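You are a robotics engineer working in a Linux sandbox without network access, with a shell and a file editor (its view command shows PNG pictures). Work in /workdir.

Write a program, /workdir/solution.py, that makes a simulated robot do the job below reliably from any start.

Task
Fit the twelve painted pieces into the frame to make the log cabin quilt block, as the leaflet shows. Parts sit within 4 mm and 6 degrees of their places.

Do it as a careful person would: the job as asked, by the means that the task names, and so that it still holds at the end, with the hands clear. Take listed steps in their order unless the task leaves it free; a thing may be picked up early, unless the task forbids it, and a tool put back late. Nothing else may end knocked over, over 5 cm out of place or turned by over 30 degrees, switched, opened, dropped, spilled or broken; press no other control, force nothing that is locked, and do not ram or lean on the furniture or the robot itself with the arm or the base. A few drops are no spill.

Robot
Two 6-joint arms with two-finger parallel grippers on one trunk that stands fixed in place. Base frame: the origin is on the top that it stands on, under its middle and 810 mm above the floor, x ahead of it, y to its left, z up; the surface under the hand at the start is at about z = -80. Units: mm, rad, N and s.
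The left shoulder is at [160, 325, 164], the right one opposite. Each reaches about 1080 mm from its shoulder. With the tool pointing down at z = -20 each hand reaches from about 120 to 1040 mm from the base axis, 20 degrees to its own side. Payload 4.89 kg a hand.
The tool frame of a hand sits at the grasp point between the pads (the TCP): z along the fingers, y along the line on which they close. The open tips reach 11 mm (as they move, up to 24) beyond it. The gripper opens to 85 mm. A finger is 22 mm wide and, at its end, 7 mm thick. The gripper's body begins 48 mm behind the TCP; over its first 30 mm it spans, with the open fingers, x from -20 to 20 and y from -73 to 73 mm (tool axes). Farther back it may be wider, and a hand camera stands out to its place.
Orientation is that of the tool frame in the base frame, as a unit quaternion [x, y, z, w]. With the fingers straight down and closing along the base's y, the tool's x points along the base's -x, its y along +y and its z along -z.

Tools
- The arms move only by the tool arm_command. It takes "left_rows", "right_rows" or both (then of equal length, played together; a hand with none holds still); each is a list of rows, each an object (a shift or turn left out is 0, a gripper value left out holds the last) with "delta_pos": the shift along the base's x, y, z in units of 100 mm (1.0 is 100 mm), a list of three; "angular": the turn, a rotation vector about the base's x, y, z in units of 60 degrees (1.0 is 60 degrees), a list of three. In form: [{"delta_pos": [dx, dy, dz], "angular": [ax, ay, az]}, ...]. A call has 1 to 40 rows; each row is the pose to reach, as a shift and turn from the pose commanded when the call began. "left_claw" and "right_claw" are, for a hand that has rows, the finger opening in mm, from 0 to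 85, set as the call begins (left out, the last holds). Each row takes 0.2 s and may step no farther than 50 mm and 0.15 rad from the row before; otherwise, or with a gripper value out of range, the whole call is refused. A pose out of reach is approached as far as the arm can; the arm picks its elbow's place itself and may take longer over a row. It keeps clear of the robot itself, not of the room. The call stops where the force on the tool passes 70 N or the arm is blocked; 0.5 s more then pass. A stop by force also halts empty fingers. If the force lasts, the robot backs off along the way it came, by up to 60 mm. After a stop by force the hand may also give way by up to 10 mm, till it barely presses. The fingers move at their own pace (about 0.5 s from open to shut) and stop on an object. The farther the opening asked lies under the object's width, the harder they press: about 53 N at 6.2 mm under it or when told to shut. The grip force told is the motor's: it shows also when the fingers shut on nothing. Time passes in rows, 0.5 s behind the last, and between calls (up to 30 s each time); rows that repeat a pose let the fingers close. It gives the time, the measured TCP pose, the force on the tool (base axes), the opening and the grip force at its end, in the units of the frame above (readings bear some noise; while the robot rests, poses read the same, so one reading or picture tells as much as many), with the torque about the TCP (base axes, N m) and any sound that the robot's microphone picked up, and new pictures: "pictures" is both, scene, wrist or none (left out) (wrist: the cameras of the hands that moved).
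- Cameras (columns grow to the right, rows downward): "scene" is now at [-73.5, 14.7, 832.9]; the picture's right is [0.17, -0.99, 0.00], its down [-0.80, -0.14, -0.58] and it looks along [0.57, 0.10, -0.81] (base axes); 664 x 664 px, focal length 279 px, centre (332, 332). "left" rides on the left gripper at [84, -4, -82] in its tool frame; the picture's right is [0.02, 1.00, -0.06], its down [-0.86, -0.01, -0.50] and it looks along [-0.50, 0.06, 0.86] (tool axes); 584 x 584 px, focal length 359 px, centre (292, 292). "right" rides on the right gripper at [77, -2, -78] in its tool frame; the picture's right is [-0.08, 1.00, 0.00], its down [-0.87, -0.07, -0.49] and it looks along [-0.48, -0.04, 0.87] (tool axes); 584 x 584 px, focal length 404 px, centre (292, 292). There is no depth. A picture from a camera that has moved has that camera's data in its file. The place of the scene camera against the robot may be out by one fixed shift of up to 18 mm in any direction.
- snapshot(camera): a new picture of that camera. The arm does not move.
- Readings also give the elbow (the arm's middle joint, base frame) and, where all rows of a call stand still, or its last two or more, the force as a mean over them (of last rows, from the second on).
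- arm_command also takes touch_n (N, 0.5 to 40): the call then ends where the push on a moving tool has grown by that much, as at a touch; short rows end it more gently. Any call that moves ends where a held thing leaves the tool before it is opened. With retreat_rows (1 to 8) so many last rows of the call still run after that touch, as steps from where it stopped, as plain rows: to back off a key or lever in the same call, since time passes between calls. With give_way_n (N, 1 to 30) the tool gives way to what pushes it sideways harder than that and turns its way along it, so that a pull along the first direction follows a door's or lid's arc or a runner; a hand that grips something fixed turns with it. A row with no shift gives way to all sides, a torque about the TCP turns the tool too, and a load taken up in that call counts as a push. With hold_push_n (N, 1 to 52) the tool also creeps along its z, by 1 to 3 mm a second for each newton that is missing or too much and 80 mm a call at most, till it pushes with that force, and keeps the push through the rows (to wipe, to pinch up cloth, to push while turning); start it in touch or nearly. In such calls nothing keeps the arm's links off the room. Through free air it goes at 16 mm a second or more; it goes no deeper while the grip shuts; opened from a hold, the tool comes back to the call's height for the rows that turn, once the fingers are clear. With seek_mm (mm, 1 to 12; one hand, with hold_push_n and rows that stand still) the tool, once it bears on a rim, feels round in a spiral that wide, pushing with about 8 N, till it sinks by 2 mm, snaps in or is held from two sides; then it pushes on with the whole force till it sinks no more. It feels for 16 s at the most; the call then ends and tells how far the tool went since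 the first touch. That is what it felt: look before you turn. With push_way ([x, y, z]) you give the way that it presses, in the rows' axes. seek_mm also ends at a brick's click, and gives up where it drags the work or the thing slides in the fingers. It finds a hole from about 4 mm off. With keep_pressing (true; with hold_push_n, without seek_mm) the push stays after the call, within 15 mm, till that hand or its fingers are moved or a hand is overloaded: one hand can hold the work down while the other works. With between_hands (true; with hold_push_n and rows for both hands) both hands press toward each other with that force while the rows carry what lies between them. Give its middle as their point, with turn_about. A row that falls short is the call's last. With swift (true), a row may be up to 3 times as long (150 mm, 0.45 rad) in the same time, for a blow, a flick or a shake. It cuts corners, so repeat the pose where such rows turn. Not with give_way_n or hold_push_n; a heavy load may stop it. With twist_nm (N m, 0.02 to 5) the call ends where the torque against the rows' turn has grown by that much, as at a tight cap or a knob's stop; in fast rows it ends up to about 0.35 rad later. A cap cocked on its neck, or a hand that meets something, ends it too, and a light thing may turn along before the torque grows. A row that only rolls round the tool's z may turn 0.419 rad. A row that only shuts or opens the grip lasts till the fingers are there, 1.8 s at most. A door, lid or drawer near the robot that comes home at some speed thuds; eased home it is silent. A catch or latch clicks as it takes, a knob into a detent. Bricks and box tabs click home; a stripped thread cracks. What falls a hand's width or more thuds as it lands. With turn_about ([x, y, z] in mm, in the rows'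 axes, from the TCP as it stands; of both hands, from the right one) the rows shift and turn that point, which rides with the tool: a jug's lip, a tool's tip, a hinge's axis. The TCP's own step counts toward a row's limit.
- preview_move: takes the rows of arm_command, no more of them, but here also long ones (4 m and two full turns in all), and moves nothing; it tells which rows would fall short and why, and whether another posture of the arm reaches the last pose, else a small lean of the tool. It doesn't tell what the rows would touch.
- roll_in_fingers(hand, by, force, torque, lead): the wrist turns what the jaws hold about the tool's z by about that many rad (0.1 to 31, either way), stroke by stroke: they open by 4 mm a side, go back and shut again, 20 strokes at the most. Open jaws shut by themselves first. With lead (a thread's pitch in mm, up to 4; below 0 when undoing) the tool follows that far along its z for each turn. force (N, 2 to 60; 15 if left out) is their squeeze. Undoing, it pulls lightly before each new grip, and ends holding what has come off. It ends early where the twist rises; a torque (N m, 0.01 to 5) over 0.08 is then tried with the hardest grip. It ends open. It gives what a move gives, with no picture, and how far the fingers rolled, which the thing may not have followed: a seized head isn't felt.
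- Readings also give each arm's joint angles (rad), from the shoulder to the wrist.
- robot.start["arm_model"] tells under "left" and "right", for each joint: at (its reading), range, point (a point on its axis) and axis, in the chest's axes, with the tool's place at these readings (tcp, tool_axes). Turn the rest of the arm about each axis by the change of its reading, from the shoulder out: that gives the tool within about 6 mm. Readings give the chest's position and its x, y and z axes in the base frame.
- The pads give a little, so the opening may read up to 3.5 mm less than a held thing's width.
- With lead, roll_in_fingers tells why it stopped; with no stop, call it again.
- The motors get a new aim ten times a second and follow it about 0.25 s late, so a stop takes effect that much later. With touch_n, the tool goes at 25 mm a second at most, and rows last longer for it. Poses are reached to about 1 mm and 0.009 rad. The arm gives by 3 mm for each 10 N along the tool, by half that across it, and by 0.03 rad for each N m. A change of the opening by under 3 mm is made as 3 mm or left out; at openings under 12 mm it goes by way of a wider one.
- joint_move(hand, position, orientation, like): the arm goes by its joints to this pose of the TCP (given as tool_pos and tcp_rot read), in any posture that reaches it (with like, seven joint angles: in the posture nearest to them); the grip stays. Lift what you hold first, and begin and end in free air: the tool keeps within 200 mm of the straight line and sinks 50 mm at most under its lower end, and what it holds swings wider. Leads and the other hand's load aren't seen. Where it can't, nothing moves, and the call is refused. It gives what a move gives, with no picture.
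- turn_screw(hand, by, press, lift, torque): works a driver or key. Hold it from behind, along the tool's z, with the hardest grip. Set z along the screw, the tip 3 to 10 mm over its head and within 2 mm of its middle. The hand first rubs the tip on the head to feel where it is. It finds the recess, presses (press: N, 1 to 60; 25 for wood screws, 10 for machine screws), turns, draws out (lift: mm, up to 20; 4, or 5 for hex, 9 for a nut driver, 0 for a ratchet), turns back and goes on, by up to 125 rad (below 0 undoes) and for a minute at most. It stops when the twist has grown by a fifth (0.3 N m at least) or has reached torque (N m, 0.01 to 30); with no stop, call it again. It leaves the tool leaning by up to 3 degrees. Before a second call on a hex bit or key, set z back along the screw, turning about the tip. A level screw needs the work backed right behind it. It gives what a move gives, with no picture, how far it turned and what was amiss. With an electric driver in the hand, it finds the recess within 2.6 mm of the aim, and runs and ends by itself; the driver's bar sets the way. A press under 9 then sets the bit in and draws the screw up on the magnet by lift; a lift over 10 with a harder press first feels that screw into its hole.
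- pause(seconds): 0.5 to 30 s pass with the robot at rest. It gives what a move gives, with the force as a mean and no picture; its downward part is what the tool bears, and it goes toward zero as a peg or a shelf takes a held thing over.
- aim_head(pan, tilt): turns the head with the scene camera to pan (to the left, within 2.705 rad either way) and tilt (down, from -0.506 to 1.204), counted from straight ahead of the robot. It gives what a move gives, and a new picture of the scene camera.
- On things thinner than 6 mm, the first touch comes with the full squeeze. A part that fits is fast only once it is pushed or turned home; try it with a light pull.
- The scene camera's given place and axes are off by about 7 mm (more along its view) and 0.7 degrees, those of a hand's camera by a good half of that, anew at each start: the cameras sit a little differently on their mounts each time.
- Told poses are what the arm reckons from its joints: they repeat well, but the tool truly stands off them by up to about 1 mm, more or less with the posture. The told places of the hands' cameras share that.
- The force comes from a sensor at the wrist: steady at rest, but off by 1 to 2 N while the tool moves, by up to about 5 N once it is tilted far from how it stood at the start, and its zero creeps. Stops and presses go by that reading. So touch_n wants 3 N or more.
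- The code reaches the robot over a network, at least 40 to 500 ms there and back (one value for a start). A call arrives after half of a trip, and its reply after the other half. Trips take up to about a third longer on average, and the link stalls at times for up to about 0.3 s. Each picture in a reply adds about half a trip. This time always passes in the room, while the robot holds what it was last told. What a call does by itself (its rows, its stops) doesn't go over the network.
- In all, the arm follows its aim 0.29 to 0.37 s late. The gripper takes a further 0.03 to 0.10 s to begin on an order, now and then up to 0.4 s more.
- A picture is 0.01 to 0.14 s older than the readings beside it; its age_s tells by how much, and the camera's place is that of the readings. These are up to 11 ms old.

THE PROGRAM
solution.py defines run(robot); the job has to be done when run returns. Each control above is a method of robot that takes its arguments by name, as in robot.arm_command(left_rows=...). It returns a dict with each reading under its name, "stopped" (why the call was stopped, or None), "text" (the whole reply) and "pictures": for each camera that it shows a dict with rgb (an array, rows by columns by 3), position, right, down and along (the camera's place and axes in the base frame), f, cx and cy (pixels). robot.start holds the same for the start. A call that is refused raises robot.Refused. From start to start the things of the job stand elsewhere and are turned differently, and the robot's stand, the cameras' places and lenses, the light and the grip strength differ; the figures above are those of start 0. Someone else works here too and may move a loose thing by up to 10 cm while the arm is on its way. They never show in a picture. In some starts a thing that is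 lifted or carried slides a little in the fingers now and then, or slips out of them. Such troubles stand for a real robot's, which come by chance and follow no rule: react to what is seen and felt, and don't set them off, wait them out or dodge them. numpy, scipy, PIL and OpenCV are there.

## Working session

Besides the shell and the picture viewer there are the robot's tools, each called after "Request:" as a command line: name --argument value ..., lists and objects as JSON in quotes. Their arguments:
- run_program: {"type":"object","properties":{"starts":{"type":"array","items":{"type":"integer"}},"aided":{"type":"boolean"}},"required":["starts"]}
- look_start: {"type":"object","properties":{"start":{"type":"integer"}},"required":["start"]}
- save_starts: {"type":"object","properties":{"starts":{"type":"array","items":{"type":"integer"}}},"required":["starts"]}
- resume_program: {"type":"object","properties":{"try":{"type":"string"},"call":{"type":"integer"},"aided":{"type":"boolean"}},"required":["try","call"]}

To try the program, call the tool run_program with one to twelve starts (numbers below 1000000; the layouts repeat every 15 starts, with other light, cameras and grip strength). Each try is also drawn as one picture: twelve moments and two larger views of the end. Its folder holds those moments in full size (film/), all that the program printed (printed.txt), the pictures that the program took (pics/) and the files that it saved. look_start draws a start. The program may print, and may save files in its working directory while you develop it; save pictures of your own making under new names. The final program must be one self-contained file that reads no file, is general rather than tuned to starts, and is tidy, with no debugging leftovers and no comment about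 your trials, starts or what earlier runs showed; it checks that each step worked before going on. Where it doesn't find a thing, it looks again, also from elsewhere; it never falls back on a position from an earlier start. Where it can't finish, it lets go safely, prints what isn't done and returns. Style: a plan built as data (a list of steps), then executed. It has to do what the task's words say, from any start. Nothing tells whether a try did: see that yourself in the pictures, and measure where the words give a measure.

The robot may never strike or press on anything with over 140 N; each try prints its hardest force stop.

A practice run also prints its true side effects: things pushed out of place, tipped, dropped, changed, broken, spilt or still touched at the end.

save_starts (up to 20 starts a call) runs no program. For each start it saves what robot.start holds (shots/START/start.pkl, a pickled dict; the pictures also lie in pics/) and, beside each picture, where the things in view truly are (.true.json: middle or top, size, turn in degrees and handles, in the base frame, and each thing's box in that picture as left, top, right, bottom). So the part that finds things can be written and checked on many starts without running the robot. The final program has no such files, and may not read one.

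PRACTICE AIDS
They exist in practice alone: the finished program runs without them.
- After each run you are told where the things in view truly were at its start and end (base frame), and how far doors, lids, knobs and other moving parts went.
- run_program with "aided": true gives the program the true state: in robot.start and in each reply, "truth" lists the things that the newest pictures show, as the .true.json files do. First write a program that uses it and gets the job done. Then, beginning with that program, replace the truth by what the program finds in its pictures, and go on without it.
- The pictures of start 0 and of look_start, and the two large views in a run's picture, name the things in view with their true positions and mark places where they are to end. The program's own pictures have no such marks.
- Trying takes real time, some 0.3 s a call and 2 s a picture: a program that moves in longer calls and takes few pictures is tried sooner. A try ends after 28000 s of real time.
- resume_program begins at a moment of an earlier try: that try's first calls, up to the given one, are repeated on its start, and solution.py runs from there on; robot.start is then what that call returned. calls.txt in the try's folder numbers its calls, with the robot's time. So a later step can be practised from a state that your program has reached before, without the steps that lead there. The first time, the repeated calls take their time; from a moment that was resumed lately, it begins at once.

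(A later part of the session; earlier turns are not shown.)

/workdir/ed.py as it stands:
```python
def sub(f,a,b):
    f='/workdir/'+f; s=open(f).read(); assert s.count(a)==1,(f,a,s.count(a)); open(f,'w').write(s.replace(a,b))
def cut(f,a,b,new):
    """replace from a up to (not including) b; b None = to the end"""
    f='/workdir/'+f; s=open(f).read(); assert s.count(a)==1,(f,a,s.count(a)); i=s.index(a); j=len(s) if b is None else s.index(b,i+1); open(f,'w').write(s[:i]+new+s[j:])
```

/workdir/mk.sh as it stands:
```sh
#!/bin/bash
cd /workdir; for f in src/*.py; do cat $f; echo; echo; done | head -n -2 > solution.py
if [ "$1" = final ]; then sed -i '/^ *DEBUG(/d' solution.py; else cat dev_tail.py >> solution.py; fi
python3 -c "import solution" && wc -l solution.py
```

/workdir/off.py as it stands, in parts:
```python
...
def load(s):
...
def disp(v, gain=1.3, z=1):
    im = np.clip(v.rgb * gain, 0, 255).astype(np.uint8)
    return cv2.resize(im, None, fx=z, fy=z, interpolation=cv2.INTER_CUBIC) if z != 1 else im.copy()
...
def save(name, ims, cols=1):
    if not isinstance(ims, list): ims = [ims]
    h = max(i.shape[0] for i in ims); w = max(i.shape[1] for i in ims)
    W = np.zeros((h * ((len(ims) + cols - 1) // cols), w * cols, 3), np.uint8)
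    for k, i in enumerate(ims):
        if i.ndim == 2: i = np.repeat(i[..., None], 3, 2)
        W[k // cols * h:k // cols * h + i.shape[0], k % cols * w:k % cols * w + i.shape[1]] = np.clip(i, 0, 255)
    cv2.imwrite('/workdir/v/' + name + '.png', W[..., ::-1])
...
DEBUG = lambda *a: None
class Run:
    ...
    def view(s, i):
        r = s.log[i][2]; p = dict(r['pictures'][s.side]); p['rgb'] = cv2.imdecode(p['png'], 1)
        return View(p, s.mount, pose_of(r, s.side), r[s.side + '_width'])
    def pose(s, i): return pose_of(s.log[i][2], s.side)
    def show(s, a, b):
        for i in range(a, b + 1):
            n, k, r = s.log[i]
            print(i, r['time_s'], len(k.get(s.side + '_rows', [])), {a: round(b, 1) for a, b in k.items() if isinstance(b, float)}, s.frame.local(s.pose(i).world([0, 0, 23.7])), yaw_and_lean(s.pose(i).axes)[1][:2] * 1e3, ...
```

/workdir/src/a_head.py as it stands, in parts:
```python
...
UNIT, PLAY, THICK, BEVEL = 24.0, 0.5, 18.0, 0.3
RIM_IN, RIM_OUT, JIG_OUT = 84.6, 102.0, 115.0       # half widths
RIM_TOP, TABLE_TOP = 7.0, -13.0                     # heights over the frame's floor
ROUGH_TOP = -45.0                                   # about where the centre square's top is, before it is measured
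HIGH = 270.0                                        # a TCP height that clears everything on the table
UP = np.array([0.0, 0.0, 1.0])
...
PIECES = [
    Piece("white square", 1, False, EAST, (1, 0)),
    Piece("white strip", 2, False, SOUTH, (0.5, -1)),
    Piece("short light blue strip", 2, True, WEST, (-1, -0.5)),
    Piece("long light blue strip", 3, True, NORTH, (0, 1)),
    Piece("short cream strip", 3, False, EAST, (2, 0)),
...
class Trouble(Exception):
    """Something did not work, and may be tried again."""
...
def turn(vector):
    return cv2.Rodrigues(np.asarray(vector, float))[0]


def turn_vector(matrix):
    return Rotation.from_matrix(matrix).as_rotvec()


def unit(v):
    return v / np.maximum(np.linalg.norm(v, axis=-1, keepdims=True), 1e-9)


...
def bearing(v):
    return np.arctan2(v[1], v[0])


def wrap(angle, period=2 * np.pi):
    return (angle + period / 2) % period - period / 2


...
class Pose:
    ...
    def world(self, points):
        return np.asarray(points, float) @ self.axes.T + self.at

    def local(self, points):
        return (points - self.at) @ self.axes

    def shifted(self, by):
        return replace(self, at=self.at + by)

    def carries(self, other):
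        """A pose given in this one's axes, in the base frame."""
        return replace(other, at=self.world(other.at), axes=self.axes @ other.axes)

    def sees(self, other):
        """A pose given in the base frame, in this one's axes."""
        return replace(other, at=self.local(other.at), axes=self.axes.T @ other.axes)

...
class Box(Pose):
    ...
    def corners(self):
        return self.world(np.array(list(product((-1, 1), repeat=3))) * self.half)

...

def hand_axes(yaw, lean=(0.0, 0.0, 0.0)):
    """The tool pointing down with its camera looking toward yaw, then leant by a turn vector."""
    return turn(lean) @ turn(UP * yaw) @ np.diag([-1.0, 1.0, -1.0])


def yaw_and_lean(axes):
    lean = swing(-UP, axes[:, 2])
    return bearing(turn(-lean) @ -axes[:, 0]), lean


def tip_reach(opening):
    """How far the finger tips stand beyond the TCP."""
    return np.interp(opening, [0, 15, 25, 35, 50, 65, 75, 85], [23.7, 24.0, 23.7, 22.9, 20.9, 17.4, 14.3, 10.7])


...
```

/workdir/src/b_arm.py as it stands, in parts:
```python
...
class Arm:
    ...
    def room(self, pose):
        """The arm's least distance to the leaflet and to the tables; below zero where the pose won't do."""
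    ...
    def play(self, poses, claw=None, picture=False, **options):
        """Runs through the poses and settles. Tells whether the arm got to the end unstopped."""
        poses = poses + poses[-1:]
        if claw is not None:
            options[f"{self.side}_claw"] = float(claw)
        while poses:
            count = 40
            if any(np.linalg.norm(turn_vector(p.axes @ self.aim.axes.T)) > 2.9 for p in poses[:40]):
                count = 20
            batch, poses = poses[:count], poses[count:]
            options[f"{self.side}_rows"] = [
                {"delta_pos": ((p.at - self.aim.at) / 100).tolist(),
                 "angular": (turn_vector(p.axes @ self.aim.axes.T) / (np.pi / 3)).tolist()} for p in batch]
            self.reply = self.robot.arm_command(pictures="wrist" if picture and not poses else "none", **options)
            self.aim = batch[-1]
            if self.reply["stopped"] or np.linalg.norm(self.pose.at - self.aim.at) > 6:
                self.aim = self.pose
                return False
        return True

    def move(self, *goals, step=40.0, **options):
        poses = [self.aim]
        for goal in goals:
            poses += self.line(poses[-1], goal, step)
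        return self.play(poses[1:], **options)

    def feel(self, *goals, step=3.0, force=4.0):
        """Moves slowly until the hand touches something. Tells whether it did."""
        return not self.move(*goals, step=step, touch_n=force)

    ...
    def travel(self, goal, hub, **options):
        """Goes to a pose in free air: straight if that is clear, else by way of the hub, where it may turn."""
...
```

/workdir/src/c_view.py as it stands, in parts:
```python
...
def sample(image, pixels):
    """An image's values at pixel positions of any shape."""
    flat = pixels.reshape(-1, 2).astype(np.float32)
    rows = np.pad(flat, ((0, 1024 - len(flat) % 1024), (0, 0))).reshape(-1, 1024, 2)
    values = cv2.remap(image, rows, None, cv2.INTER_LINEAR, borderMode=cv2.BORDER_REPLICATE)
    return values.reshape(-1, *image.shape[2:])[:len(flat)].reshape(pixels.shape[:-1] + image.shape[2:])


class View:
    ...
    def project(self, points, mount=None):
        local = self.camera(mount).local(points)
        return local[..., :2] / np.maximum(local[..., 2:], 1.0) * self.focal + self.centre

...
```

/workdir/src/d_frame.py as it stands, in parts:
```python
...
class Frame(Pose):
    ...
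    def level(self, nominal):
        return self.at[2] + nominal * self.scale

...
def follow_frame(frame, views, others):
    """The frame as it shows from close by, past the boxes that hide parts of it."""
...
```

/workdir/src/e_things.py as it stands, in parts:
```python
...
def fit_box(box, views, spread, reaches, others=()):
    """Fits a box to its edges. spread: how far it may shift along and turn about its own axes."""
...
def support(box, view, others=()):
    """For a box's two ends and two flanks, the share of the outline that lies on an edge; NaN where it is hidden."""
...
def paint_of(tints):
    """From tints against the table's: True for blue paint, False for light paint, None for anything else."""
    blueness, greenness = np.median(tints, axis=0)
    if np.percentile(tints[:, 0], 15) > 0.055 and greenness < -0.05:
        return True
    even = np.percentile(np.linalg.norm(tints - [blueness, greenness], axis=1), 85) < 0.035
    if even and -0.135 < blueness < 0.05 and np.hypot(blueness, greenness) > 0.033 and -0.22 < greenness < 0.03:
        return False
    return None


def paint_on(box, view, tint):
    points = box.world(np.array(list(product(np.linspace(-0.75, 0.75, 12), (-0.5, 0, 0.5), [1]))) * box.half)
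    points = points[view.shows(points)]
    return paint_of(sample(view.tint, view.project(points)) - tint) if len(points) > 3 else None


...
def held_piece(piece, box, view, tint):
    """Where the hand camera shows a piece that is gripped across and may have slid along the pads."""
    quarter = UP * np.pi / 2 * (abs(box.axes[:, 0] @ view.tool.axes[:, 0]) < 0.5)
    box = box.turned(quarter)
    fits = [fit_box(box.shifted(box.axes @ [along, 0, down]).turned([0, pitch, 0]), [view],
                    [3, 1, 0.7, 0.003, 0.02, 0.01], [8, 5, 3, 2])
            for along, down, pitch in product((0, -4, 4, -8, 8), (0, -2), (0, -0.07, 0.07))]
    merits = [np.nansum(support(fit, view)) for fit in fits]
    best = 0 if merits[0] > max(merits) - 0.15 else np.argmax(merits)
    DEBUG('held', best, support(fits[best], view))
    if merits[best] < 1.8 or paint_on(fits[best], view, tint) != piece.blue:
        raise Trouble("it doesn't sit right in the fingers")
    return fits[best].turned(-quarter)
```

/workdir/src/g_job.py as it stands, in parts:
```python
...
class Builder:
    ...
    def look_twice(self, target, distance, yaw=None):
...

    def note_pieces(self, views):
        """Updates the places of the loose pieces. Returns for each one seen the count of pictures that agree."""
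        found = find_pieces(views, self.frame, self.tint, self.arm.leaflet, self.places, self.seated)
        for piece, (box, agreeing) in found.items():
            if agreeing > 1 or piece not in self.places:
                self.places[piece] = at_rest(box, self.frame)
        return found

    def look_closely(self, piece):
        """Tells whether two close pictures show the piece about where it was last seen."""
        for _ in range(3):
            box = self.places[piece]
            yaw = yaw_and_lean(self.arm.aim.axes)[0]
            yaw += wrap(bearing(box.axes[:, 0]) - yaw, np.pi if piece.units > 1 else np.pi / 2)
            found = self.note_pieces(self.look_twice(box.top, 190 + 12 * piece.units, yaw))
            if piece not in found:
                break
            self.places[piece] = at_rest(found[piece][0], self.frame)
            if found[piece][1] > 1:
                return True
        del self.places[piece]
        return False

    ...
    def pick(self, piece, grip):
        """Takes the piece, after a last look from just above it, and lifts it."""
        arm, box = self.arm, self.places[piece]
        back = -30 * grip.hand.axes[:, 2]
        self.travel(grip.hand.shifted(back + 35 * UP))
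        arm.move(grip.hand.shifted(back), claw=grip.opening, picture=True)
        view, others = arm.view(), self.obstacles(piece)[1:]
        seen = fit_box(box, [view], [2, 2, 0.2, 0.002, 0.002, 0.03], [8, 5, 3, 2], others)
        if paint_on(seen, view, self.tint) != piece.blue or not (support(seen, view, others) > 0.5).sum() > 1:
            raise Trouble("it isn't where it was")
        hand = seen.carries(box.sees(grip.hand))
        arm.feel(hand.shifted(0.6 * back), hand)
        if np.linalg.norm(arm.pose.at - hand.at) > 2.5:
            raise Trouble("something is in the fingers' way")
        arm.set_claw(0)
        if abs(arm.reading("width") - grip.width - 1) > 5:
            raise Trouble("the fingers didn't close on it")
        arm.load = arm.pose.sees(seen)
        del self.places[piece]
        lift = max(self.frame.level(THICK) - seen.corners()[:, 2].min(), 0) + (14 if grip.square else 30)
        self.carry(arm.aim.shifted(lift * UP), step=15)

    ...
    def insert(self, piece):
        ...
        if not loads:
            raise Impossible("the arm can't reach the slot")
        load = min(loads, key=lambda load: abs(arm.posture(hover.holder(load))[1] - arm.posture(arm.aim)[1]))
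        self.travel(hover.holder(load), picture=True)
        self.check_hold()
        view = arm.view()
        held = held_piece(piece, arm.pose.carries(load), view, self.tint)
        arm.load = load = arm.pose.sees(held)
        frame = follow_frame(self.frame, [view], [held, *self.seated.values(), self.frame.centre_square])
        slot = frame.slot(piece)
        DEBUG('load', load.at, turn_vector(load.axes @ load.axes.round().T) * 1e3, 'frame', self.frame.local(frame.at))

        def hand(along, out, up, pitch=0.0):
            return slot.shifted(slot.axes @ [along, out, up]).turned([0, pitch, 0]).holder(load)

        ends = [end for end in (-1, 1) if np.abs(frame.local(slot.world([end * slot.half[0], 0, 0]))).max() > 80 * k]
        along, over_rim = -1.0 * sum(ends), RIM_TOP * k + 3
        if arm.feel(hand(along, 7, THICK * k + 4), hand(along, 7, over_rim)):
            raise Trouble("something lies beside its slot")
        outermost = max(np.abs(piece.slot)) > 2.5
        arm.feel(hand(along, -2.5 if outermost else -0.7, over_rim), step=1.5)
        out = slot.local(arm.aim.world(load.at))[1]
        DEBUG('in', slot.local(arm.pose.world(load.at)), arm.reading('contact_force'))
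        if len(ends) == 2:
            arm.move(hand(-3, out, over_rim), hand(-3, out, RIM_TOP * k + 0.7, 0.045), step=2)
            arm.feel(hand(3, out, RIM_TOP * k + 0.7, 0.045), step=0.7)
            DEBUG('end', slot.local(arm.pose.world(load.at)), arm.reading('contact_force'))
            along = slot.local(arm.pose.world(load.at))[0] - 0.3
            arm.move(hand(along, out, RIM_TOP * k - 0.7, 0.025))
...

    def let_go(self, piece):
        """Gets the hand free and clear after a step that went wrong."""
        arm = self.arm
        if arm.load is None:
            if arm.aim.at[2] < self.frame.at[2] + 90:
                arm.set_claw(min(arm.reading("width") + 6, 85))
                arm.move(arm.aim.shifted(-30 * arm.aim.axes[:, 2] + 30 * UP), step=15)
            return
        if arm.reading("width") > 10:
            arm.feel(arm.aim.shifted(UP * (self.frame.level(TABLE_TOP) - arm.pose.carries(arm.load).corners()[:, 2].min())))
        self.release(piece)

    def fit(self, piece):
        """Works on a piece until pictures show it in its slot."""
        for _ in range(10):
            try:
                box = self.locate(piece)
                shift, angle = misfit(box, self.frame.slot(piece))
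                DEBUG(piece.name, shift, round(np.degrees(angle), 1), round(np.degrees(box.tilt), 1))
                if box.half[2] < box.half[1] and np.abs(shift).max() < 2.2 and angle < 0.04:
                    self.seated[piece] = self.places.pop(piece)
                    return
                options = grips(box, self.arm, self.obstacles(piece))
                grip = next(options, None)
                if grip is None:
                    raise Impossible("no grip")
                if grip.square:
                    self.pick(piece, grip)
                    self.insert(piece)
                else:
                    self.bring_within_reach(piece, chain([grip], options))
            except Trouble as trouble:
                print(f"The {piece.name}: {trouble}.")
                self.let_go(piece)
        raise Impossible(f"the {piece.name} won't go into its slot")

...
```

View /workdir/v/a.png

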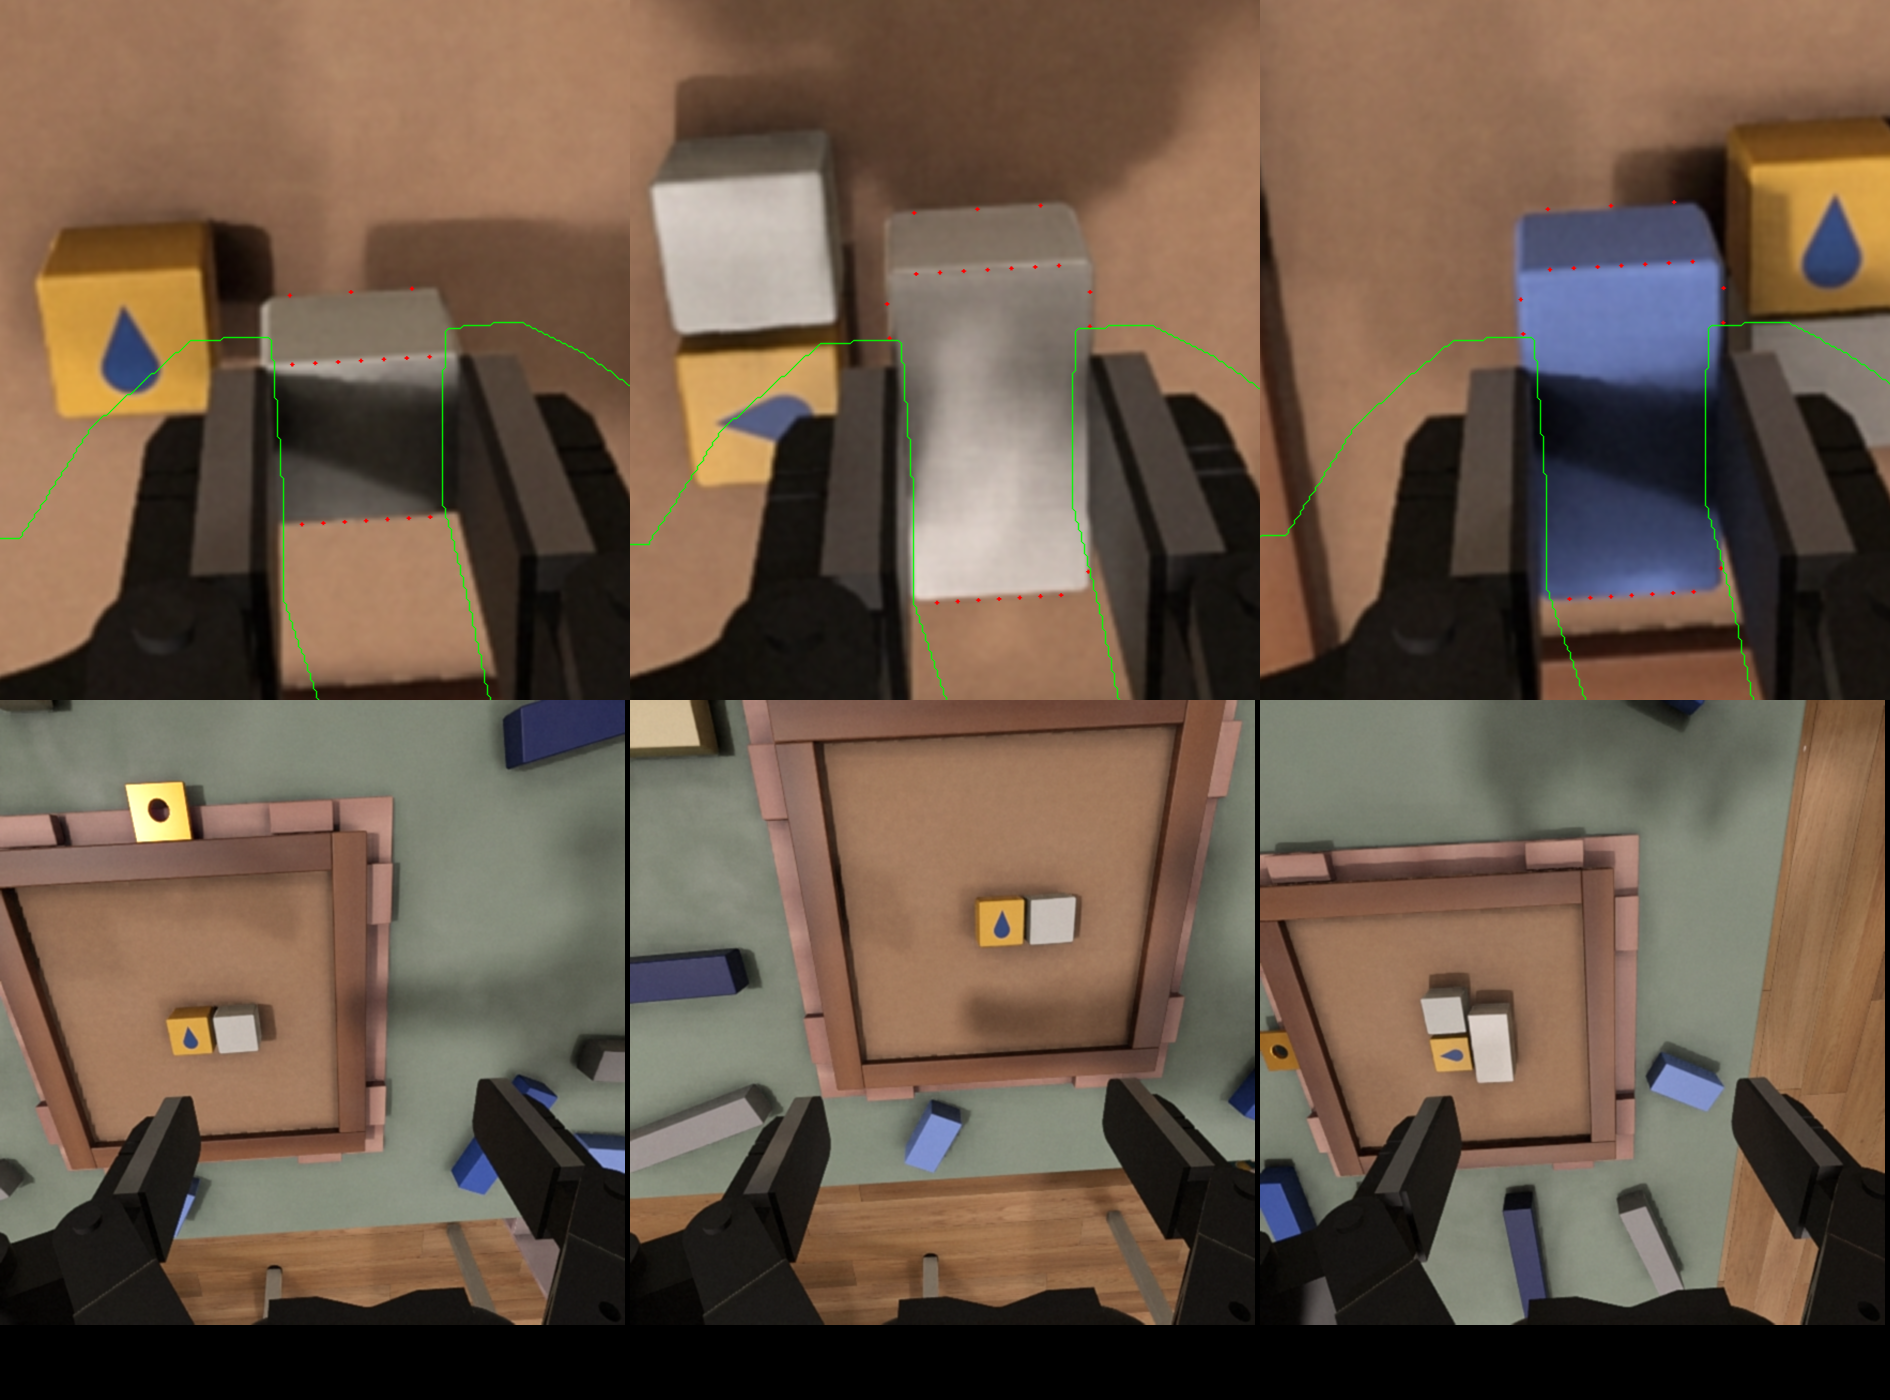

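```bash
cd /workdir && python3 - <<'EOF'
from ed import *
sub('src/b_arm.py','''            self.aim = batch[-1]
            if self.reply["stopped"] or np.linalg.norm(self.pose.at - self.aim.at) > 6:
                self.aim = self.pose
                return False
        return True
''','''            self.aim = self.stopped_at([self.aim, *batch]) if self.reply["stopped"] else batch[-1]
            astray = np.linalg.norm(self.pose.at - self.aim.at) > 6
            self.aim = between(self.aim, self.pose, 1.0 if astray else 0.05)
            if astray or self.reply["stopped"]:
                return False
        return True

    def stopped_at(self, path):
        """After a stop, the commanded pose is the one on the path nearest to the tool."""
        at = self.pose.at
        steps = [(a, b, b.at - a.at) for a, b in zip(path, path[1:])]
        nearest = [between(a, b, np.clip((at - a.at) @ way / max(way @ way, 1e-9), 0, 1)) for a, b, way in steps]
        return min(nearest, key=lambda pose: np.linalg.norm(pose.at - at))
''')
sub('src/a_head.py',"def hand_axes(",'''def between(a, b, share):
    return Pose(a.at + share * (b.at - a.at), turn(share * turn_vector(b.axes @ a.axes.T)) @ a.axes)


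def hand_axes(''')
sub('src/e_things.py',"    merits = [np.nansum(support(fit, view)) for fit in fits]","    merits = [np.nan_to_num(support(fit, view)[:2], nan=0.7).sum() for fit in fits]")
sub('src/e_things.py',"merits[best] < 1.8 or","merits[best] < 1.2 or")
sub('src/e_things.py',"max(merits) - 0.15 else","max(merits) - 0.3 else")
sub('src/g_job.py','''            found = self.note_pieces(self.look_twice(box.top, 190 + 12 * piece.units, yaw))
''','''            views = self.look_twice(box.top, 190 + 12 * piece.units, yaw)
            if np.abs(self.frame.local(box.at)).max() < RIM_OUT:
                self.note_frame(views, box)
            found = self.note_pieces(views)
''')
sub('src/g_job.py','''    def note_pieces(self, views):''','''    def note_frame(self, views, box):
        """Follows the frame, which has some play in its jig. box: a piece that hides part of it."""
        frame = follow_frame(self.frame, views, [box, *self.seated.values(), self.frame.centre_square])
        self.seated = {piece: frame.carries(self.frame.sees(box)) for piece, box in self.seated.items()}
        DEBUG('  frame moved', self.frame.local(frame.at), round(1e3 * bearing(self.frame.sees(frame).axes[:, 0]), 1))
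        self.frame = frame

    def note_pieces(self, views):''')
sub('src/g_job.py','''        frame = follow_frame(self.frame, [view], [held, *self.seated.values(), self.frame.centre_square])
        slot = frame.slot(piece)
        DEBUG('load', load.at, turn_vector(load.axes @ load.axes.round().T) * 1e3, 'frame', self.frame.local(frame.at))
''','''        self.note_frame([view], held)
        frame, slot = self.frame, self.frame.slot(piece)
        DEBUG('load', load.at, turn_vector(load.axes @ load.axes.round().T) * 1e3)
''')
sub('src/g_job.py',"-2.5 if outermost else -0.7","-4 if outermost else -0.5")
sub('src/g_job.py','''    def let_go(self, piece):''','''    def push(self, slot, start, end):
        """Pushes with the shut fingers, just below the block's top, between two places in a slot's axes."""
        arm = self.arm
        yaw = yaw_and_lean(arm.aim.axes)[0]
        yaws = yaw + wrap(bearing(slot.axes[:, 0]) - yaw, np.pi) + np.array([0, np.pi])
        start, end = (slot.world([*place, slot.half[2] - 6 + tip_reach(0)]) for place in (start, end))
        axes = max((hand_axes(yaw) for yaw in yaws), key=lambda axes: min(arm.room(Pose(start, axes)), 5))
        self.travel(Pose(start + 30 * UP, axes), claw=0)
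        if arm.feel(Pose(start, axes)):
            raise Trouble("there is no room for the fingers")
        arm.feel(Pose(end, axes), step=1.5)
        DEBUG('pushed', slot.local(arm.pose.at), slot.local(end))
        back = arm.aim.shifted(3 * unit(start - end))
        arm.move(back, back.shifted(35 * UP), step=10)

    def nudge(self, piece):
        """Pushes a piece that lies close to its slot home: lengthwise if need be, then against the block."""
        slot = self.frame.slot(piece)
        box = slot.sees(self.places[piece])
        if abs(box.at[0]) > 1.5 or abs(box.axes[2, 0]) * box.half[0] > 1.5:
            raised = box.axes[2, 0] * box.axes[0, 0] * box.half[0]
            end = np.sign(raised if abs(raised) > 1.5 else box.at[0])
            reach = (end * box.corners()[:, 0]).max() + FINGER / 2
            self.push(slot, (end * (reach + 5), box.at[1]), (end * (slot.half[0] + FINGER / 2 - abs(raised) / 2), box.at[1]))
        self.push(slot, (0, box.corners()[:, 1].max() + 15), (0, slot.half[1] + 3))
        self.places[piece] = slot

    def let_go(self, piece):''')
sub('src/g_job.py','''                if box.half[2] < box.half[1] and np.abs(shift).max() < 2.2 and angle < 0.04:
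                    self.seated[piece] = self.places.pop(piece)
                    return
''','''                flat = box.half[2] < box.half[1]
                if flat and np.abs(shift).max() < 2.2 and angle < 0.04 and box.tilt < 0.02:
                    self.seated[piece] = self.places.pop(piece)
                    return
                if flat and (np.abs(shift) < [10, 12, 9]).all() and angle < 0.35 and box.corners()[:, 2].max() < self.frame.level(THICK + 11):
                    self.nudge(piece)
                    continue
''')
sub('src/a_head.py',"ROUGH_TOP = -45.0","FINGER = 22.0                                       # a finger's width\nROUGH_TOP = -45.0")
EOF
./mk.sh; cat > t18.py <<'EOF'
from off import *
R=Run(sys.argv[1]);s=R.side
class A(Arm):
    def __init__(s):pass
a=A();a.side=s
aim=R.pose(0);E=[]
for i,(n,k,r) in enumerate(R.log):
    if s+'_rows' not in k: continue
    a.reply=r
    path=[aim]+[Pose(aim.at+100*np.array(w['delta_pos']),turn(np.array(w['angular'])*np.pi/3)@aim.axes) for w in k[s+'_rows']]
    aim=a.stopped_at(path) if r['stopped'] else path[-1]
    E.append(np.r_[a.pose.at-aim.at,turn_vector(a.pose.axes@aim.axes.T)*1e3])
E=np.array(E)
for c in np.array_split(E,8): print(c.mean(0),c.std(0))
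EOF
python3 t18.py 011
```

```text
1363 solution.py
[-0.15 -0.19 -0.12  0.34 -0.83 -1.43] [0.28 0.22 0.26 1.56 2.33 2.18]
[-0.23 -0.22 -0.08  0.67 -0.73 -0.11] [0.26 0.32 0.25 1.98 1.68 1.78]
[-0.07 -0.21  0.01 -1.19 -2.49 -1.07] [0.26 0.25 0.23 2.19 1.23 1.52]
[ 0.02 -0.49 -0.1  -0.28 -1.11 -0.77] [0.25 0.26 0.23 3.32 2.55 1.73]
[ 0.11 -0.29 -0.1   1.01 -3.91 -1.47] [0.28 0.27 0.24 3.47 1.25 2.88]
[ 0.36 -0.28  0.03  0.34 -2.85 -0.49] [0.29 0.26 0.32 3.94 1.83 1.96]
[ 0.16 -0.37  0.05 -2.02 -2.9   0.33] [0.2  0.23 0.21 3.83 3.54 1.34]
[ 0.04 -0.59 -0.1  -2.32 -2.8   3.26] [0.27 0.24 0.26 3.55 4.1  2.03]
```

Request:
run_program --starts '[28]' --aided true

```text
start 28: the program ran to its end; ended at 407 s after 149 calls; force stops 0; side effects: none; picture: runs/012_start28/film.png
truly, at the start (base frame, mm): painted square middle [459.0, -250.0, -66.0], turned 147.0 degrees; painted strip middle [667.0, -408.0, -66.0], turned 88.0 degrees; painted strip middle [664.0, -78.0, -66.0], turned 61.0 degrees; painted strip middle [329.0, -90.0, -66.0], turned -11.0 degrees; painted strip middle [895.0, -428.0, -66.0], turned 166.0 degrees; painted strip middle [793.0, -325.0, -66.0], turned 178.0 degrees; painted strip middle [422.0, -117.0, -66.0], turned -116.0 degrees; painted strip middle [776.0, -389.0, -66.0], turned 177.0 degrees; painted strip middle [830.0, -99.0, -66.0], turned 18.0 degrees; painted strip middle [300.0, -166.0, -66.0], turned 172.0 degrees; painted strip middle [375.0, -370.0, -66.0], turned -169.0 degrees; painted strip middle [845.0, -206.0, -66.0], turned -180.0 degrees; block leaflet middle [533.0, -552.0, 67.0], turned 180.0 degrees; block frame middle [617.0, -238.0, -58.0], turned 179.0 degrees
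truly, at the end (base frame, mm): painted square middle [593.0, -226.0, -53.0], turned 179.0 degrees; painted strip middle [605.0, -203.0, -53.0], turned 179.0 degrees; painted strip middle [642.0, -215.0, -53.0], turned 88.0 degrees; painted strip middle [617.0, -249.0, -53.0], turned -1.0 degrees; painted strip middle [895.0, -428.0, -66.0], turned 166.0 degrees; painted strip middle [793.0, -325.0, -66.0], turned 178.0 degrees; painted strip middle [422.0, -117.0, -66.0], turned -116.0 degrees; painted strip middle [776.0, -389.0, -66.0], turned 177.0 degrees; painted strip middle [830.0, -99.0, -66.0], turned 18.0 degrees; painted strip middle [300.0, -166.0, -66.0], turned 172.0 degrees; painted strip middle [375.0, -370.0, -66.0], turned -169.0 degrees; painted strip middle [845.0, -206.0, -66.0], turned -180.0 degrees; raindrop guide middle [1156.0, -325.0, -62.0], turned -9.0 degrees; knob spacer middle [1084.0, -167.0, -70.0], turned -1.0 degrees; hoop knob middle [1162.0, -230.0, -62.0], turned -1.0 degrees; knob spacer middle [1139.0, -169.0, -70.0], turned -1.0 degrees
[93] The short cream strip: it isn't where it was.
[99] The short cream strip: it isn't where it was.
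[105] The short cream strip: it isn't where it was.
[111] The short cream strip: it isn't where it was.
[117] The short cream strip: it isn't where it was.
[123] The short cream strip: it isn't where it was.
[129] The short cream strip: it isn't where it was.
[135] The short cream strip: it isn't where it was.
[141] The short cream strip: it isn't where it was.
[147] The short cream strip: it isn't where it was.
[149] Stopped: the short cream strip won't go into its slot. Not done: fit the short cream strip, fit the long cream strip, fit the short blue strip, fit the long blue strip, fit the short grey strip, fit the long grey strip, fit the short navy strip, fit the long navy strip, take the hand away.
cpu 57
```

```bash
cd /workdir && head -50 runs/012_start28/debug.txt; python3 t18.py 012; cat > pv.py <<'EOF'
from off import *
R=Run(sys.argv[1]);a,b=int(sys.argv[2]),int(sys.argv[3]);R.show(a,b)
ims=[]
for i in R.pics:
    if a<=i<=b:
        im=disp(R.view(i));cv2.putText(im,str(i),(5,20),0,.6,(255,255,0));ims.append(im)
save('a',ims,3)
EOF
python3 pv.py 012 89 95; python3 - <<'EOF'
from off import *
R=Run('012');v=R.view(93);b=R.places[PIECES[4]]
s=fit_box(b,[v],[2, 2, 0.2, 0.002, 0.002, 0.03], [8, 5, 3, 2]);print(s.at-b.at,support(s,v),paint_on(s,v,R.tint))
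p=s.world(np.array(list(product(np.linspace(-0.75, 0.75, 12), (0,), [1]))) * s.half);print(sample(v.tint,v.project(p))-R.tint)
EOF
```

```text
[19] white square [-28.59 134.26 -12.72] 32.0 0.0
[25] held 0 [0.9 1.  nan nan]
[25]   frame moved [ 0.09  0.37 -0.  ] 0.9
[25] load [ 0.19 -0.   28.23] [ 0.02 -2.85 -0.3 ]
[27] in [ 0.12 -0.45  9.98] [-0.9, 0.2, 0.6]
[28] down [ 0.02 -0.46  4.38] [-0.3, 0.0, 0.4] tip 0.1
[32]   frame moved [-0.11 -0.33 -0.01] 0.5
[32] white square [0.18 0.26 0.  ] 0.1 0.0
[34] white strip [  65.69 -205.02  -12.72] 89.1 0.0
[41] held 0 [0.98 1.    nan  nan]
[41]   frame moved [-0.16 -0.28  0.  ] -2.5
[41] load [ 0.05  0.17 28.31] [ 0.01 -4.21  0.3 ]
[43] in [-0.44  0.15 10.1 ] [0.1, -0.4, -0.1]
[44] down [-0.03 -0.54  4.4 ] [-0.3, -0.2, 1.2] tip 0.2
[48]   frame moved [ 0.27  0.3  -0.  ] 0.3
[48] white strip [ 2.9  -0.43  0.  ] 0.2 0.0
[51] pushed [33.88 -0.83 26.61] [34.23 -0.43 26.5 ]
[55] pushed [-0.28 16.18 27.01] [-0.   14.49 26.5 ]
[58]   frame moved [ 0.05  0.58 -0.  ] 0.4
[58] white strip [-0.43 -0.45  0.  ] 0.0 0.0
[60] short light blue strip [-137.55   19.52  -12.72] 27.5 0.0
[66] held 0 [1.   0.99 0.74  nan]
[66]   frame moved [-0.04  0.3  -0.  ] 0.5
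[66] load [ 0.26 -0.08 29.01] [-0.01  0.8  -0.32]
[68] in [ 0.43 -0.25 10.21] [0.2, 0.1, 0.5]
[69] down [ 0.38 -0.21  3.91] [0.2, 0.1, 1.6] tip 0.4
[73]   frame moved [-0.22  0.12 -0.  ] -0.6
[73] short light blue strip [-0.16  0.74  0.  ] 0.4 0.0
[75] long light blue strip [ 291.38 -152.18  -12.72] 9.1 0.0
[82] held 0 [1.   0.99 0.98 1.  ]
[82]   frame moved [-0.03 -0.38 -0.  ] -2.6
[82] load [ 0.22 -0.02 27.75] [0.   1.67 0.75]
[84] in [-0.04 -0.18  9.77] [0.0, -0.2, 0.7]
[85] down [-0.04 -0.28  4.97] [-0.4, -0.3, 1.1] tip 0.2
[89]   frame moved [ 0.2  0.1 -0. ] 1.1
[89] long light blue strip [-0.56 -0.28  0.  ] 0.1 0.0
[91] short cream strip [-194.12 -330.25  -12.72] 77.4 0.0
[93] ** The short cream strip: it isn't where it was.
[97] short cream strip [-194.28 -330.49  -12.72] 77.4 0.0
[99] ** The short cream strip: it isn't where it was.
[103] short cream strip [-194.26 -330.12  -12.72] 77.4 0.0
[105] ** The short cream strip: it isn't where it was.
[109] short cream strip [-194.11 -330.08  -12.72] 77.4 0.0
[111] ** The short cream strip: it isn't where it was.
[115] short cream strip [-193.99 -330.14  -12.72] 77.3 0.0
[117] ** The short cream strip: it isn't where it was.
[121] short cream strip [-194.27 -330.04  -12.72] 77.4 0.0
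[123] ** The short cream strip: it isn't where it was.
[127] short cream strip [-194.12 -330.24  -12.72] 77.4 0.0
[129] ** The short cream strip: it isn't where it was.
[-0.12 -0.16  0.03 -0.91  0.18  1.1 ] [0.26 0.26 0.29 2.18 1.89 1.73]
[ 0.13 -0.32 -0.14 -0.24 -1.87  0.12] [0.26 0.25 0.22 2.53 2.45 3.09]
[-0.17 -0.26  0.28  0.71 -2.47  3.48] [0.26 0.28 0.3  3.35 3.22 0.93]
[-0.07 -0.17  0.12  4.91 -0.64  2.17] [0.32 0.23 0.57 2.66 3.83 1.99]
[-0.09 -0.18 -0.32  0.75 -4.42  6.14] [0.22 0.19 0.39 2.38 1.57 2.24]
[-0.37 -0.23 -0.27  1.56 -6.41  3.66] [0.3  0.29 0.18 1.93 2.09 0.62]
[-0.49 -0.43 -0.46  1.12 -6.47  2.74] [0.26 0.28 0.26 2.37 1.75 1.42]
[-0.51 -0.54 -0.49  2.31 -6.75  1.26] [0.19 0.31 0.23 2.04 2.54 1.  ]
89 267.7 6 {'right_claw': 85.0} [-31.81  79.72 126.23] [-2.    0.02] [-0.4, 0.7, 0.4] 85.1 0.1  *
90 273.5 9 {'right_claw': 85.0} [-264.28  132.03  113.03] [-2.23 -1.74] [-0.1, 0.2, 1.4] 85.1 0.1  *
91 275.8 6 {'right_claw': 85.0} [-301.62  256.1   113.33] [-0.25 -1.99] [-0.9, 0.4, 0.5] 85.1 0.1  *
92 278.9 5 {} [-288.38  195.22   58.59] [ 43.18 170.16] [0.1, -0.1, 0.0] 85.1 0.0  
93 280.6 4 {'right_claw': 33.0} [-288.43  195.28   24.69] [ 44.92 167.93] [0.4, -0.2, 0.5] 33.1 0.0  *
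94 282.5 4 {'right_claw': 39.1} [-288.43  195.28   24.69] [ 44.92 167.93] [0.3, -0.3, 0.6] 39.1 0.5  
95 284.8 7 {} [-293.26  196.25   83.79] [ 44.92 167.93] [-0.1, -0.2, 0.2] 39.1 0.6  
[-0.29 -0.3   0.  ] [1.   1.   0.72 1.  ] None
[[-0.13 -0.  ]
 [-0.13 -0.  ]
 [-0.13  0.  ]
 [-0.13  0.  ]
 [-0.14  0.01]
 [-0.16  0.01]
 [-0.16  0.01]
 [-0.15  0.01]
 [-0.15  0.02]
 [-0.15  0.02]
 [-0.15  0.02]
 [-0.15  0.02]]
```

View /workdir/v/a.png

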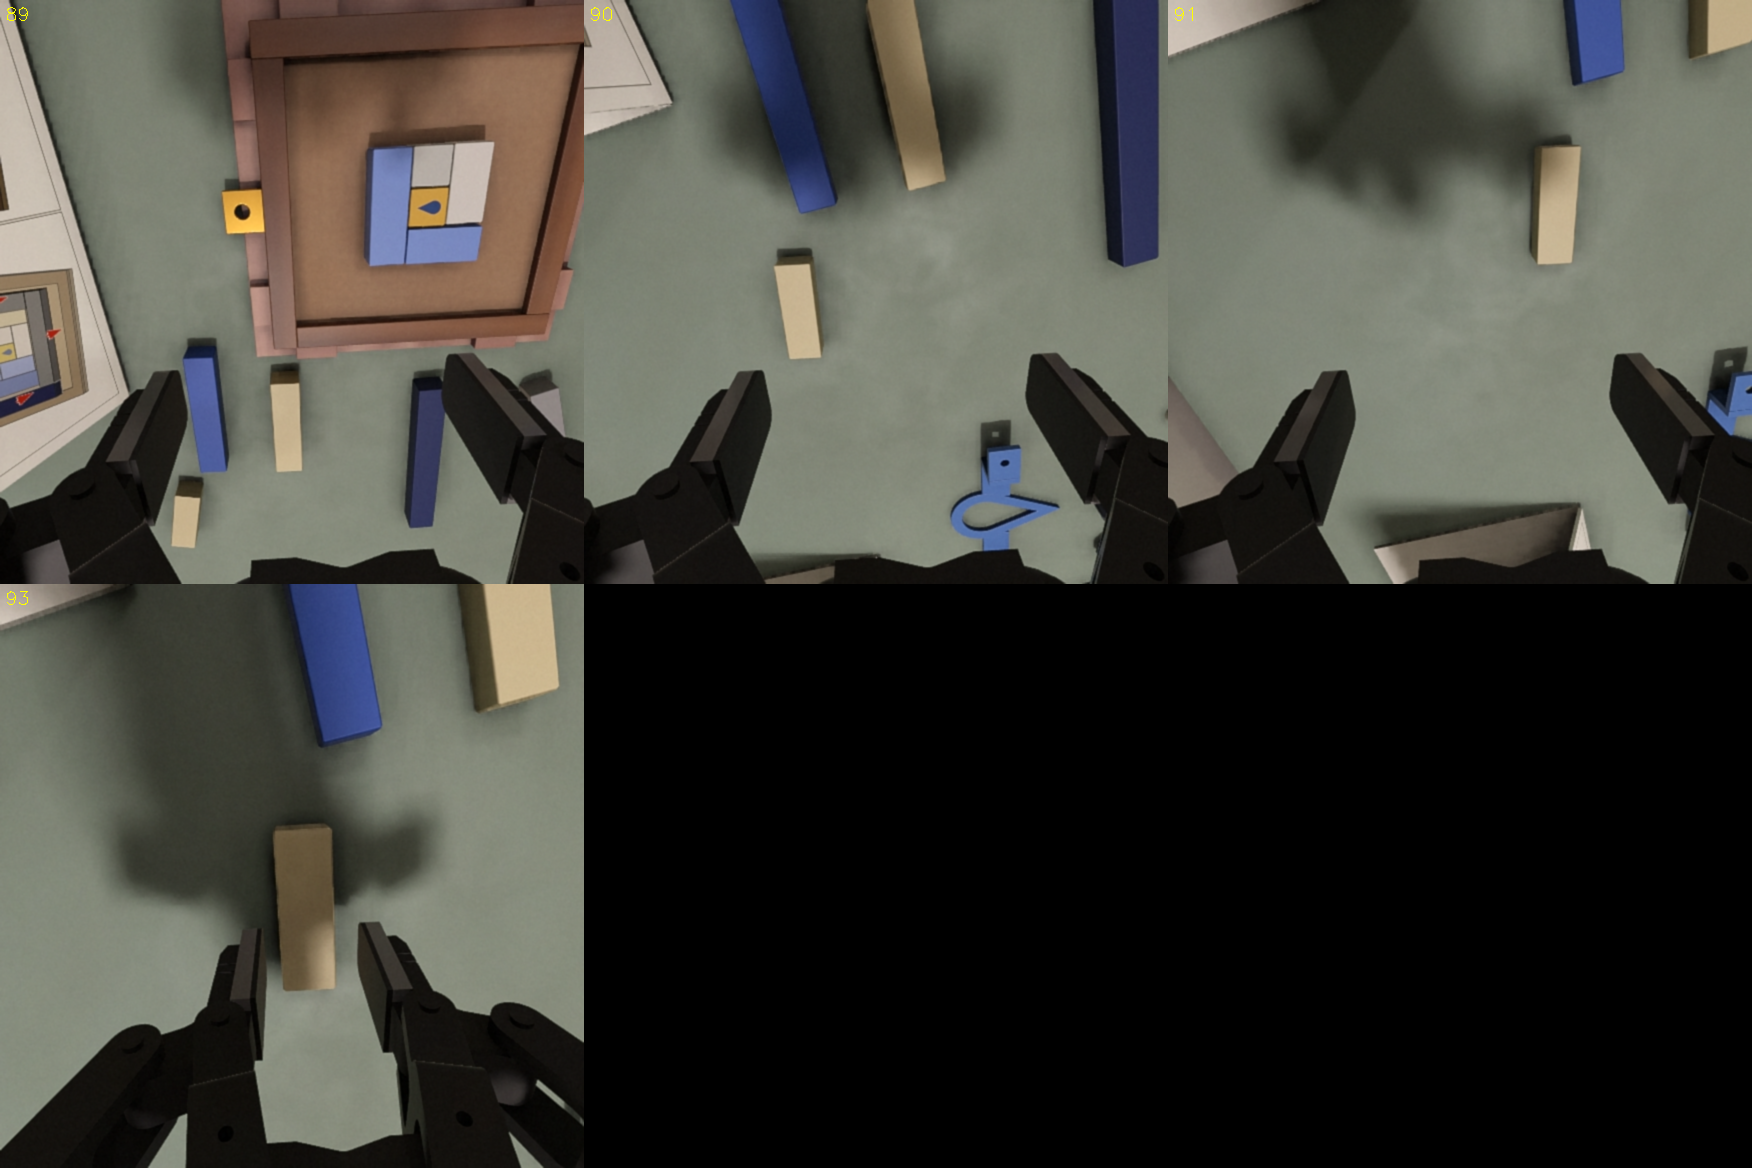

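```bash
cd /workdir && sed -e "s/np.array(w\['delta_pos'\])/np.round(w['delta_pos'],int(sys.argv[2]))/; s/np.array(w\['angular'\])/np.round(w['angular'],int(sys.argv[2]))/" t18.py > t19.py; python3 t19.py 012 3; echo; python3 t19.py 012 4; cat >> t18.py <<'EOF'
if len(sys.argv)>2:
    for i in range(60,125,1): print(i,E[i])
EOF
python3 t18.py 012 x | tail -n 45
```

```text
[-0.09 -0.17  0.08 -0.9   0.32  0.7 ] [0.25 0.27 0.28 2.18 1.89 1.76]
[-0.08 -0.28 -0.12  0.04 -1.99  0.77] [0.24 0.24 0.22 2.71 2.35 3.06]
[-0.35 -0.2   0.24 -0.1  -2.92  3.66] [0.26 0.28 0.29 3.42 2.96 0.97]
[-0.33 -0.23  0.04  3.33 -0.77  1.8 ] [0.31 0.24 0.48 2.21 3.16 1.97]
[-0.39 -0.31 -0.28 -0.54 -1.73  5.26] [0.22 0.19 0.38 2.51 1.58 2.26]
[-0.56 -0.29 -0.07  0.42 -4.05  3.15] [0.31 0.29 0.16 1.99 2.13 0.77]
[-0.62 -0.31 -0.16 -0.41 -5.23  2.77] [0.26 0.26 0.26 2.47 1.65 1.35]
[-0.6  -0.33 -0.15  0.67 -6.42  2.31] [0.2  0.31 0.23 2.   2.34 0.84]

[-0.12 -0.16  0.02 -0.9   0.17  0.99] [0.26 0.26 0.29 2.17 1.9  1.72]
[ 0.13 -0.32 -0.14 -0.24 -1.91 -0.07] [0.26 0.25 0.22 2.56 2.45 3.09]
[-0.15 -0.26  0.27  0.83 -2.77  3.31] [0.26 0.28 0.3  3.36 3.26 0.92]
[-0.06 -0.19  0.12  5.21 -0.65  1.89] [0.32 0.23 0.57 2.76 3.96 1.95]
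[-0.07 -0.2  -0.31  0.87 -4.75  5.77] [0.22 0.19 0.39 2.34 1.59 2.24]
[-0.35 -0.26 -0.26  1.55 -6.73  3.25] [0.3  0.29 0.18 1.93 2.08 0.6 ]
[-0.47 -0.46 -0.44  1.05 -6.73  2.18] [0.26 0.28 0.26 2.4  1.77 1.43]
[-0.48 -0.57 -0.46  2.08 -6.8   0.71] [0.19 0.31 0.23 2.03 2.54 0.97]
80 [-0.25 -0.22 -0.07 -0.44 -2.52  6.92]
81 [ 0.02 -0.42 -0.36 -0.53 -2.43  7.11]
82 [ 0.02 -0.32  0.   -0.59 -2.39  7.21]
83 [ 0.12 -0.32  0.   -0.59 -2.39  7.21]
84 [ 0.16 -0.22 -0.1  -0.59 -2.39  7.21]
85 [-0.34  0.39  0.32 -0.95 -3.78  8.6 ]
86 [ 0.03  0.08  0.03 -1.05 -3.78  8.83]
87 [-0.56 -0.18 -0.47 -2.24 -5.64  5.03]
88 [-0.38 -0.23 -0.19 -0.37 -5.98  5.05]
89 [-0.07 -0.13 -0.93  1.38 -3.42  5.75]
90 [-0.07 -0.23  0.13  3.15 -5.61  5.63]
91 [-0.07 -0.23  0.13  3.15 -5.61  5.63]
92 [-0.32 -0.05 -0.32  3.15 -5.61  5.63]
93 [-0.05  0.06 -0.02  1.7  -8.45  5.09]
94 [-0.58 -0.59 -0.02  1.77 -8.66  3.12]
95 [-0.45  0.13 -0.16 -0.24 -3.72  3.75]
96 [-0.37 -0.06 -0.27 -0.31 -3.67  3.72]
97 [-0.47 -0.06 -0.17 -0.31 -3.67  3.72]
98 [-0.02 -0.79 -0.41 -0.31 -3.67  3.72]
99 [-0.43  0.22  0.15 -0.13 -6.43  2.51]
100 [-0.52 -0.03 -0.44 -0.14 -6.53  2.41]
101 [-0.24 -0.38 -0.41  0.91 -7.9   3.96]
102 [-0.45 -0.39 -0.32  2.89 -8.3   3.78]
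103 [-0.35 -0.39 -0.32  2.89 -8.3   3.78]
104 [-0.09 -0.11 -0.67  2.89 -8.3   3.78]
105 [-1.35  0.07 -0.32  4.62 -3.79  3.09]
106 [-0.59 -0.76 -0.33  6.82 -3.96  3.02]
107 [ -0.19  -0.48  -0.28  -0.53 -10.11   4.22]
108 [-0.29 -0.29 -0.29  1.84 -6.64  4.09]
109 [-0.29 -0.29 -0.19  1.84 -6.64  4.09]
110 [ 0.07 -0.01 -0.43  1.84 -6.64  4.09]
111 [-0.69 -0.32 -0.46 -3.37 -7.01  3.4 ]
112 [-0.35 -0.95 -0.67  0.64 -5.6   3.34]
113 [-0.16 -0.24 -0.44  1.42 -8.85  4.64]
114 [-0.26 -0.24 -0.15  1.42 -9.    4.68]
115 [-0.26 -0.24 -0.15  1.42 -9.    4.68]
116 [-0.8  -0.36 -0.1   1.42 -9.    4.68]
117 [-0.84 -0.29 -0.49  4.85 -4.71  4.05]
118 [-0.62 -0.1  -0.61  5.32 -2.65  4.03]
119 [-0.52 -0.28 -0.47 -2.02 -6.69  2.51]
120 [-0.63 -0.38 -0.18 -0.23 -6.97  2.27]
121 [-0.63 -0.38 -0.08 -0.23 -6.97  2.27]
122 [ 0.03  0.1  -0.82 -0.23 -6.97  2.27]
123 [-0.45 -0.4  -0.25  4.64 -6.6   1.09]
124 [-0.69 -0.94 -0.45  5.09 -4.64  0.94]
```

```bash
cd /workdir && python3 - <<'EOF'
from ed import *
sub('src/b_arm.py',"else 0.05)","else 0.15)")
sub('src/e_things.py',"-0.135 < blueness < 0.05 and np.hypot(blueness, greenness) > 0.033 and -0.22 < greenness < 0.03","-0.2 < blueness < 0.05 and np.hypot(blueness, greenness) > 0.033 and -0.22 < greenness < 0.05")
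sub('src/g_job.py',"if paint_on(seen, view, self.tint) != piece.blue or not (support(seen, view, others) > 0.5).sum() > 1:","if paint_on(seen, view, self.tint) == (not piece.blue) or np.nansum(support(seen, view, others) - 0.5) < 0.6:")
sub('src/e_things.py'," or paint_on(fits[best], view, tint) != piece.blue:"," or paint_on(fits[best], view, tint) == (not piece.blue):")
EOF
./mk.sh
```

```text
1363 solution.py
```

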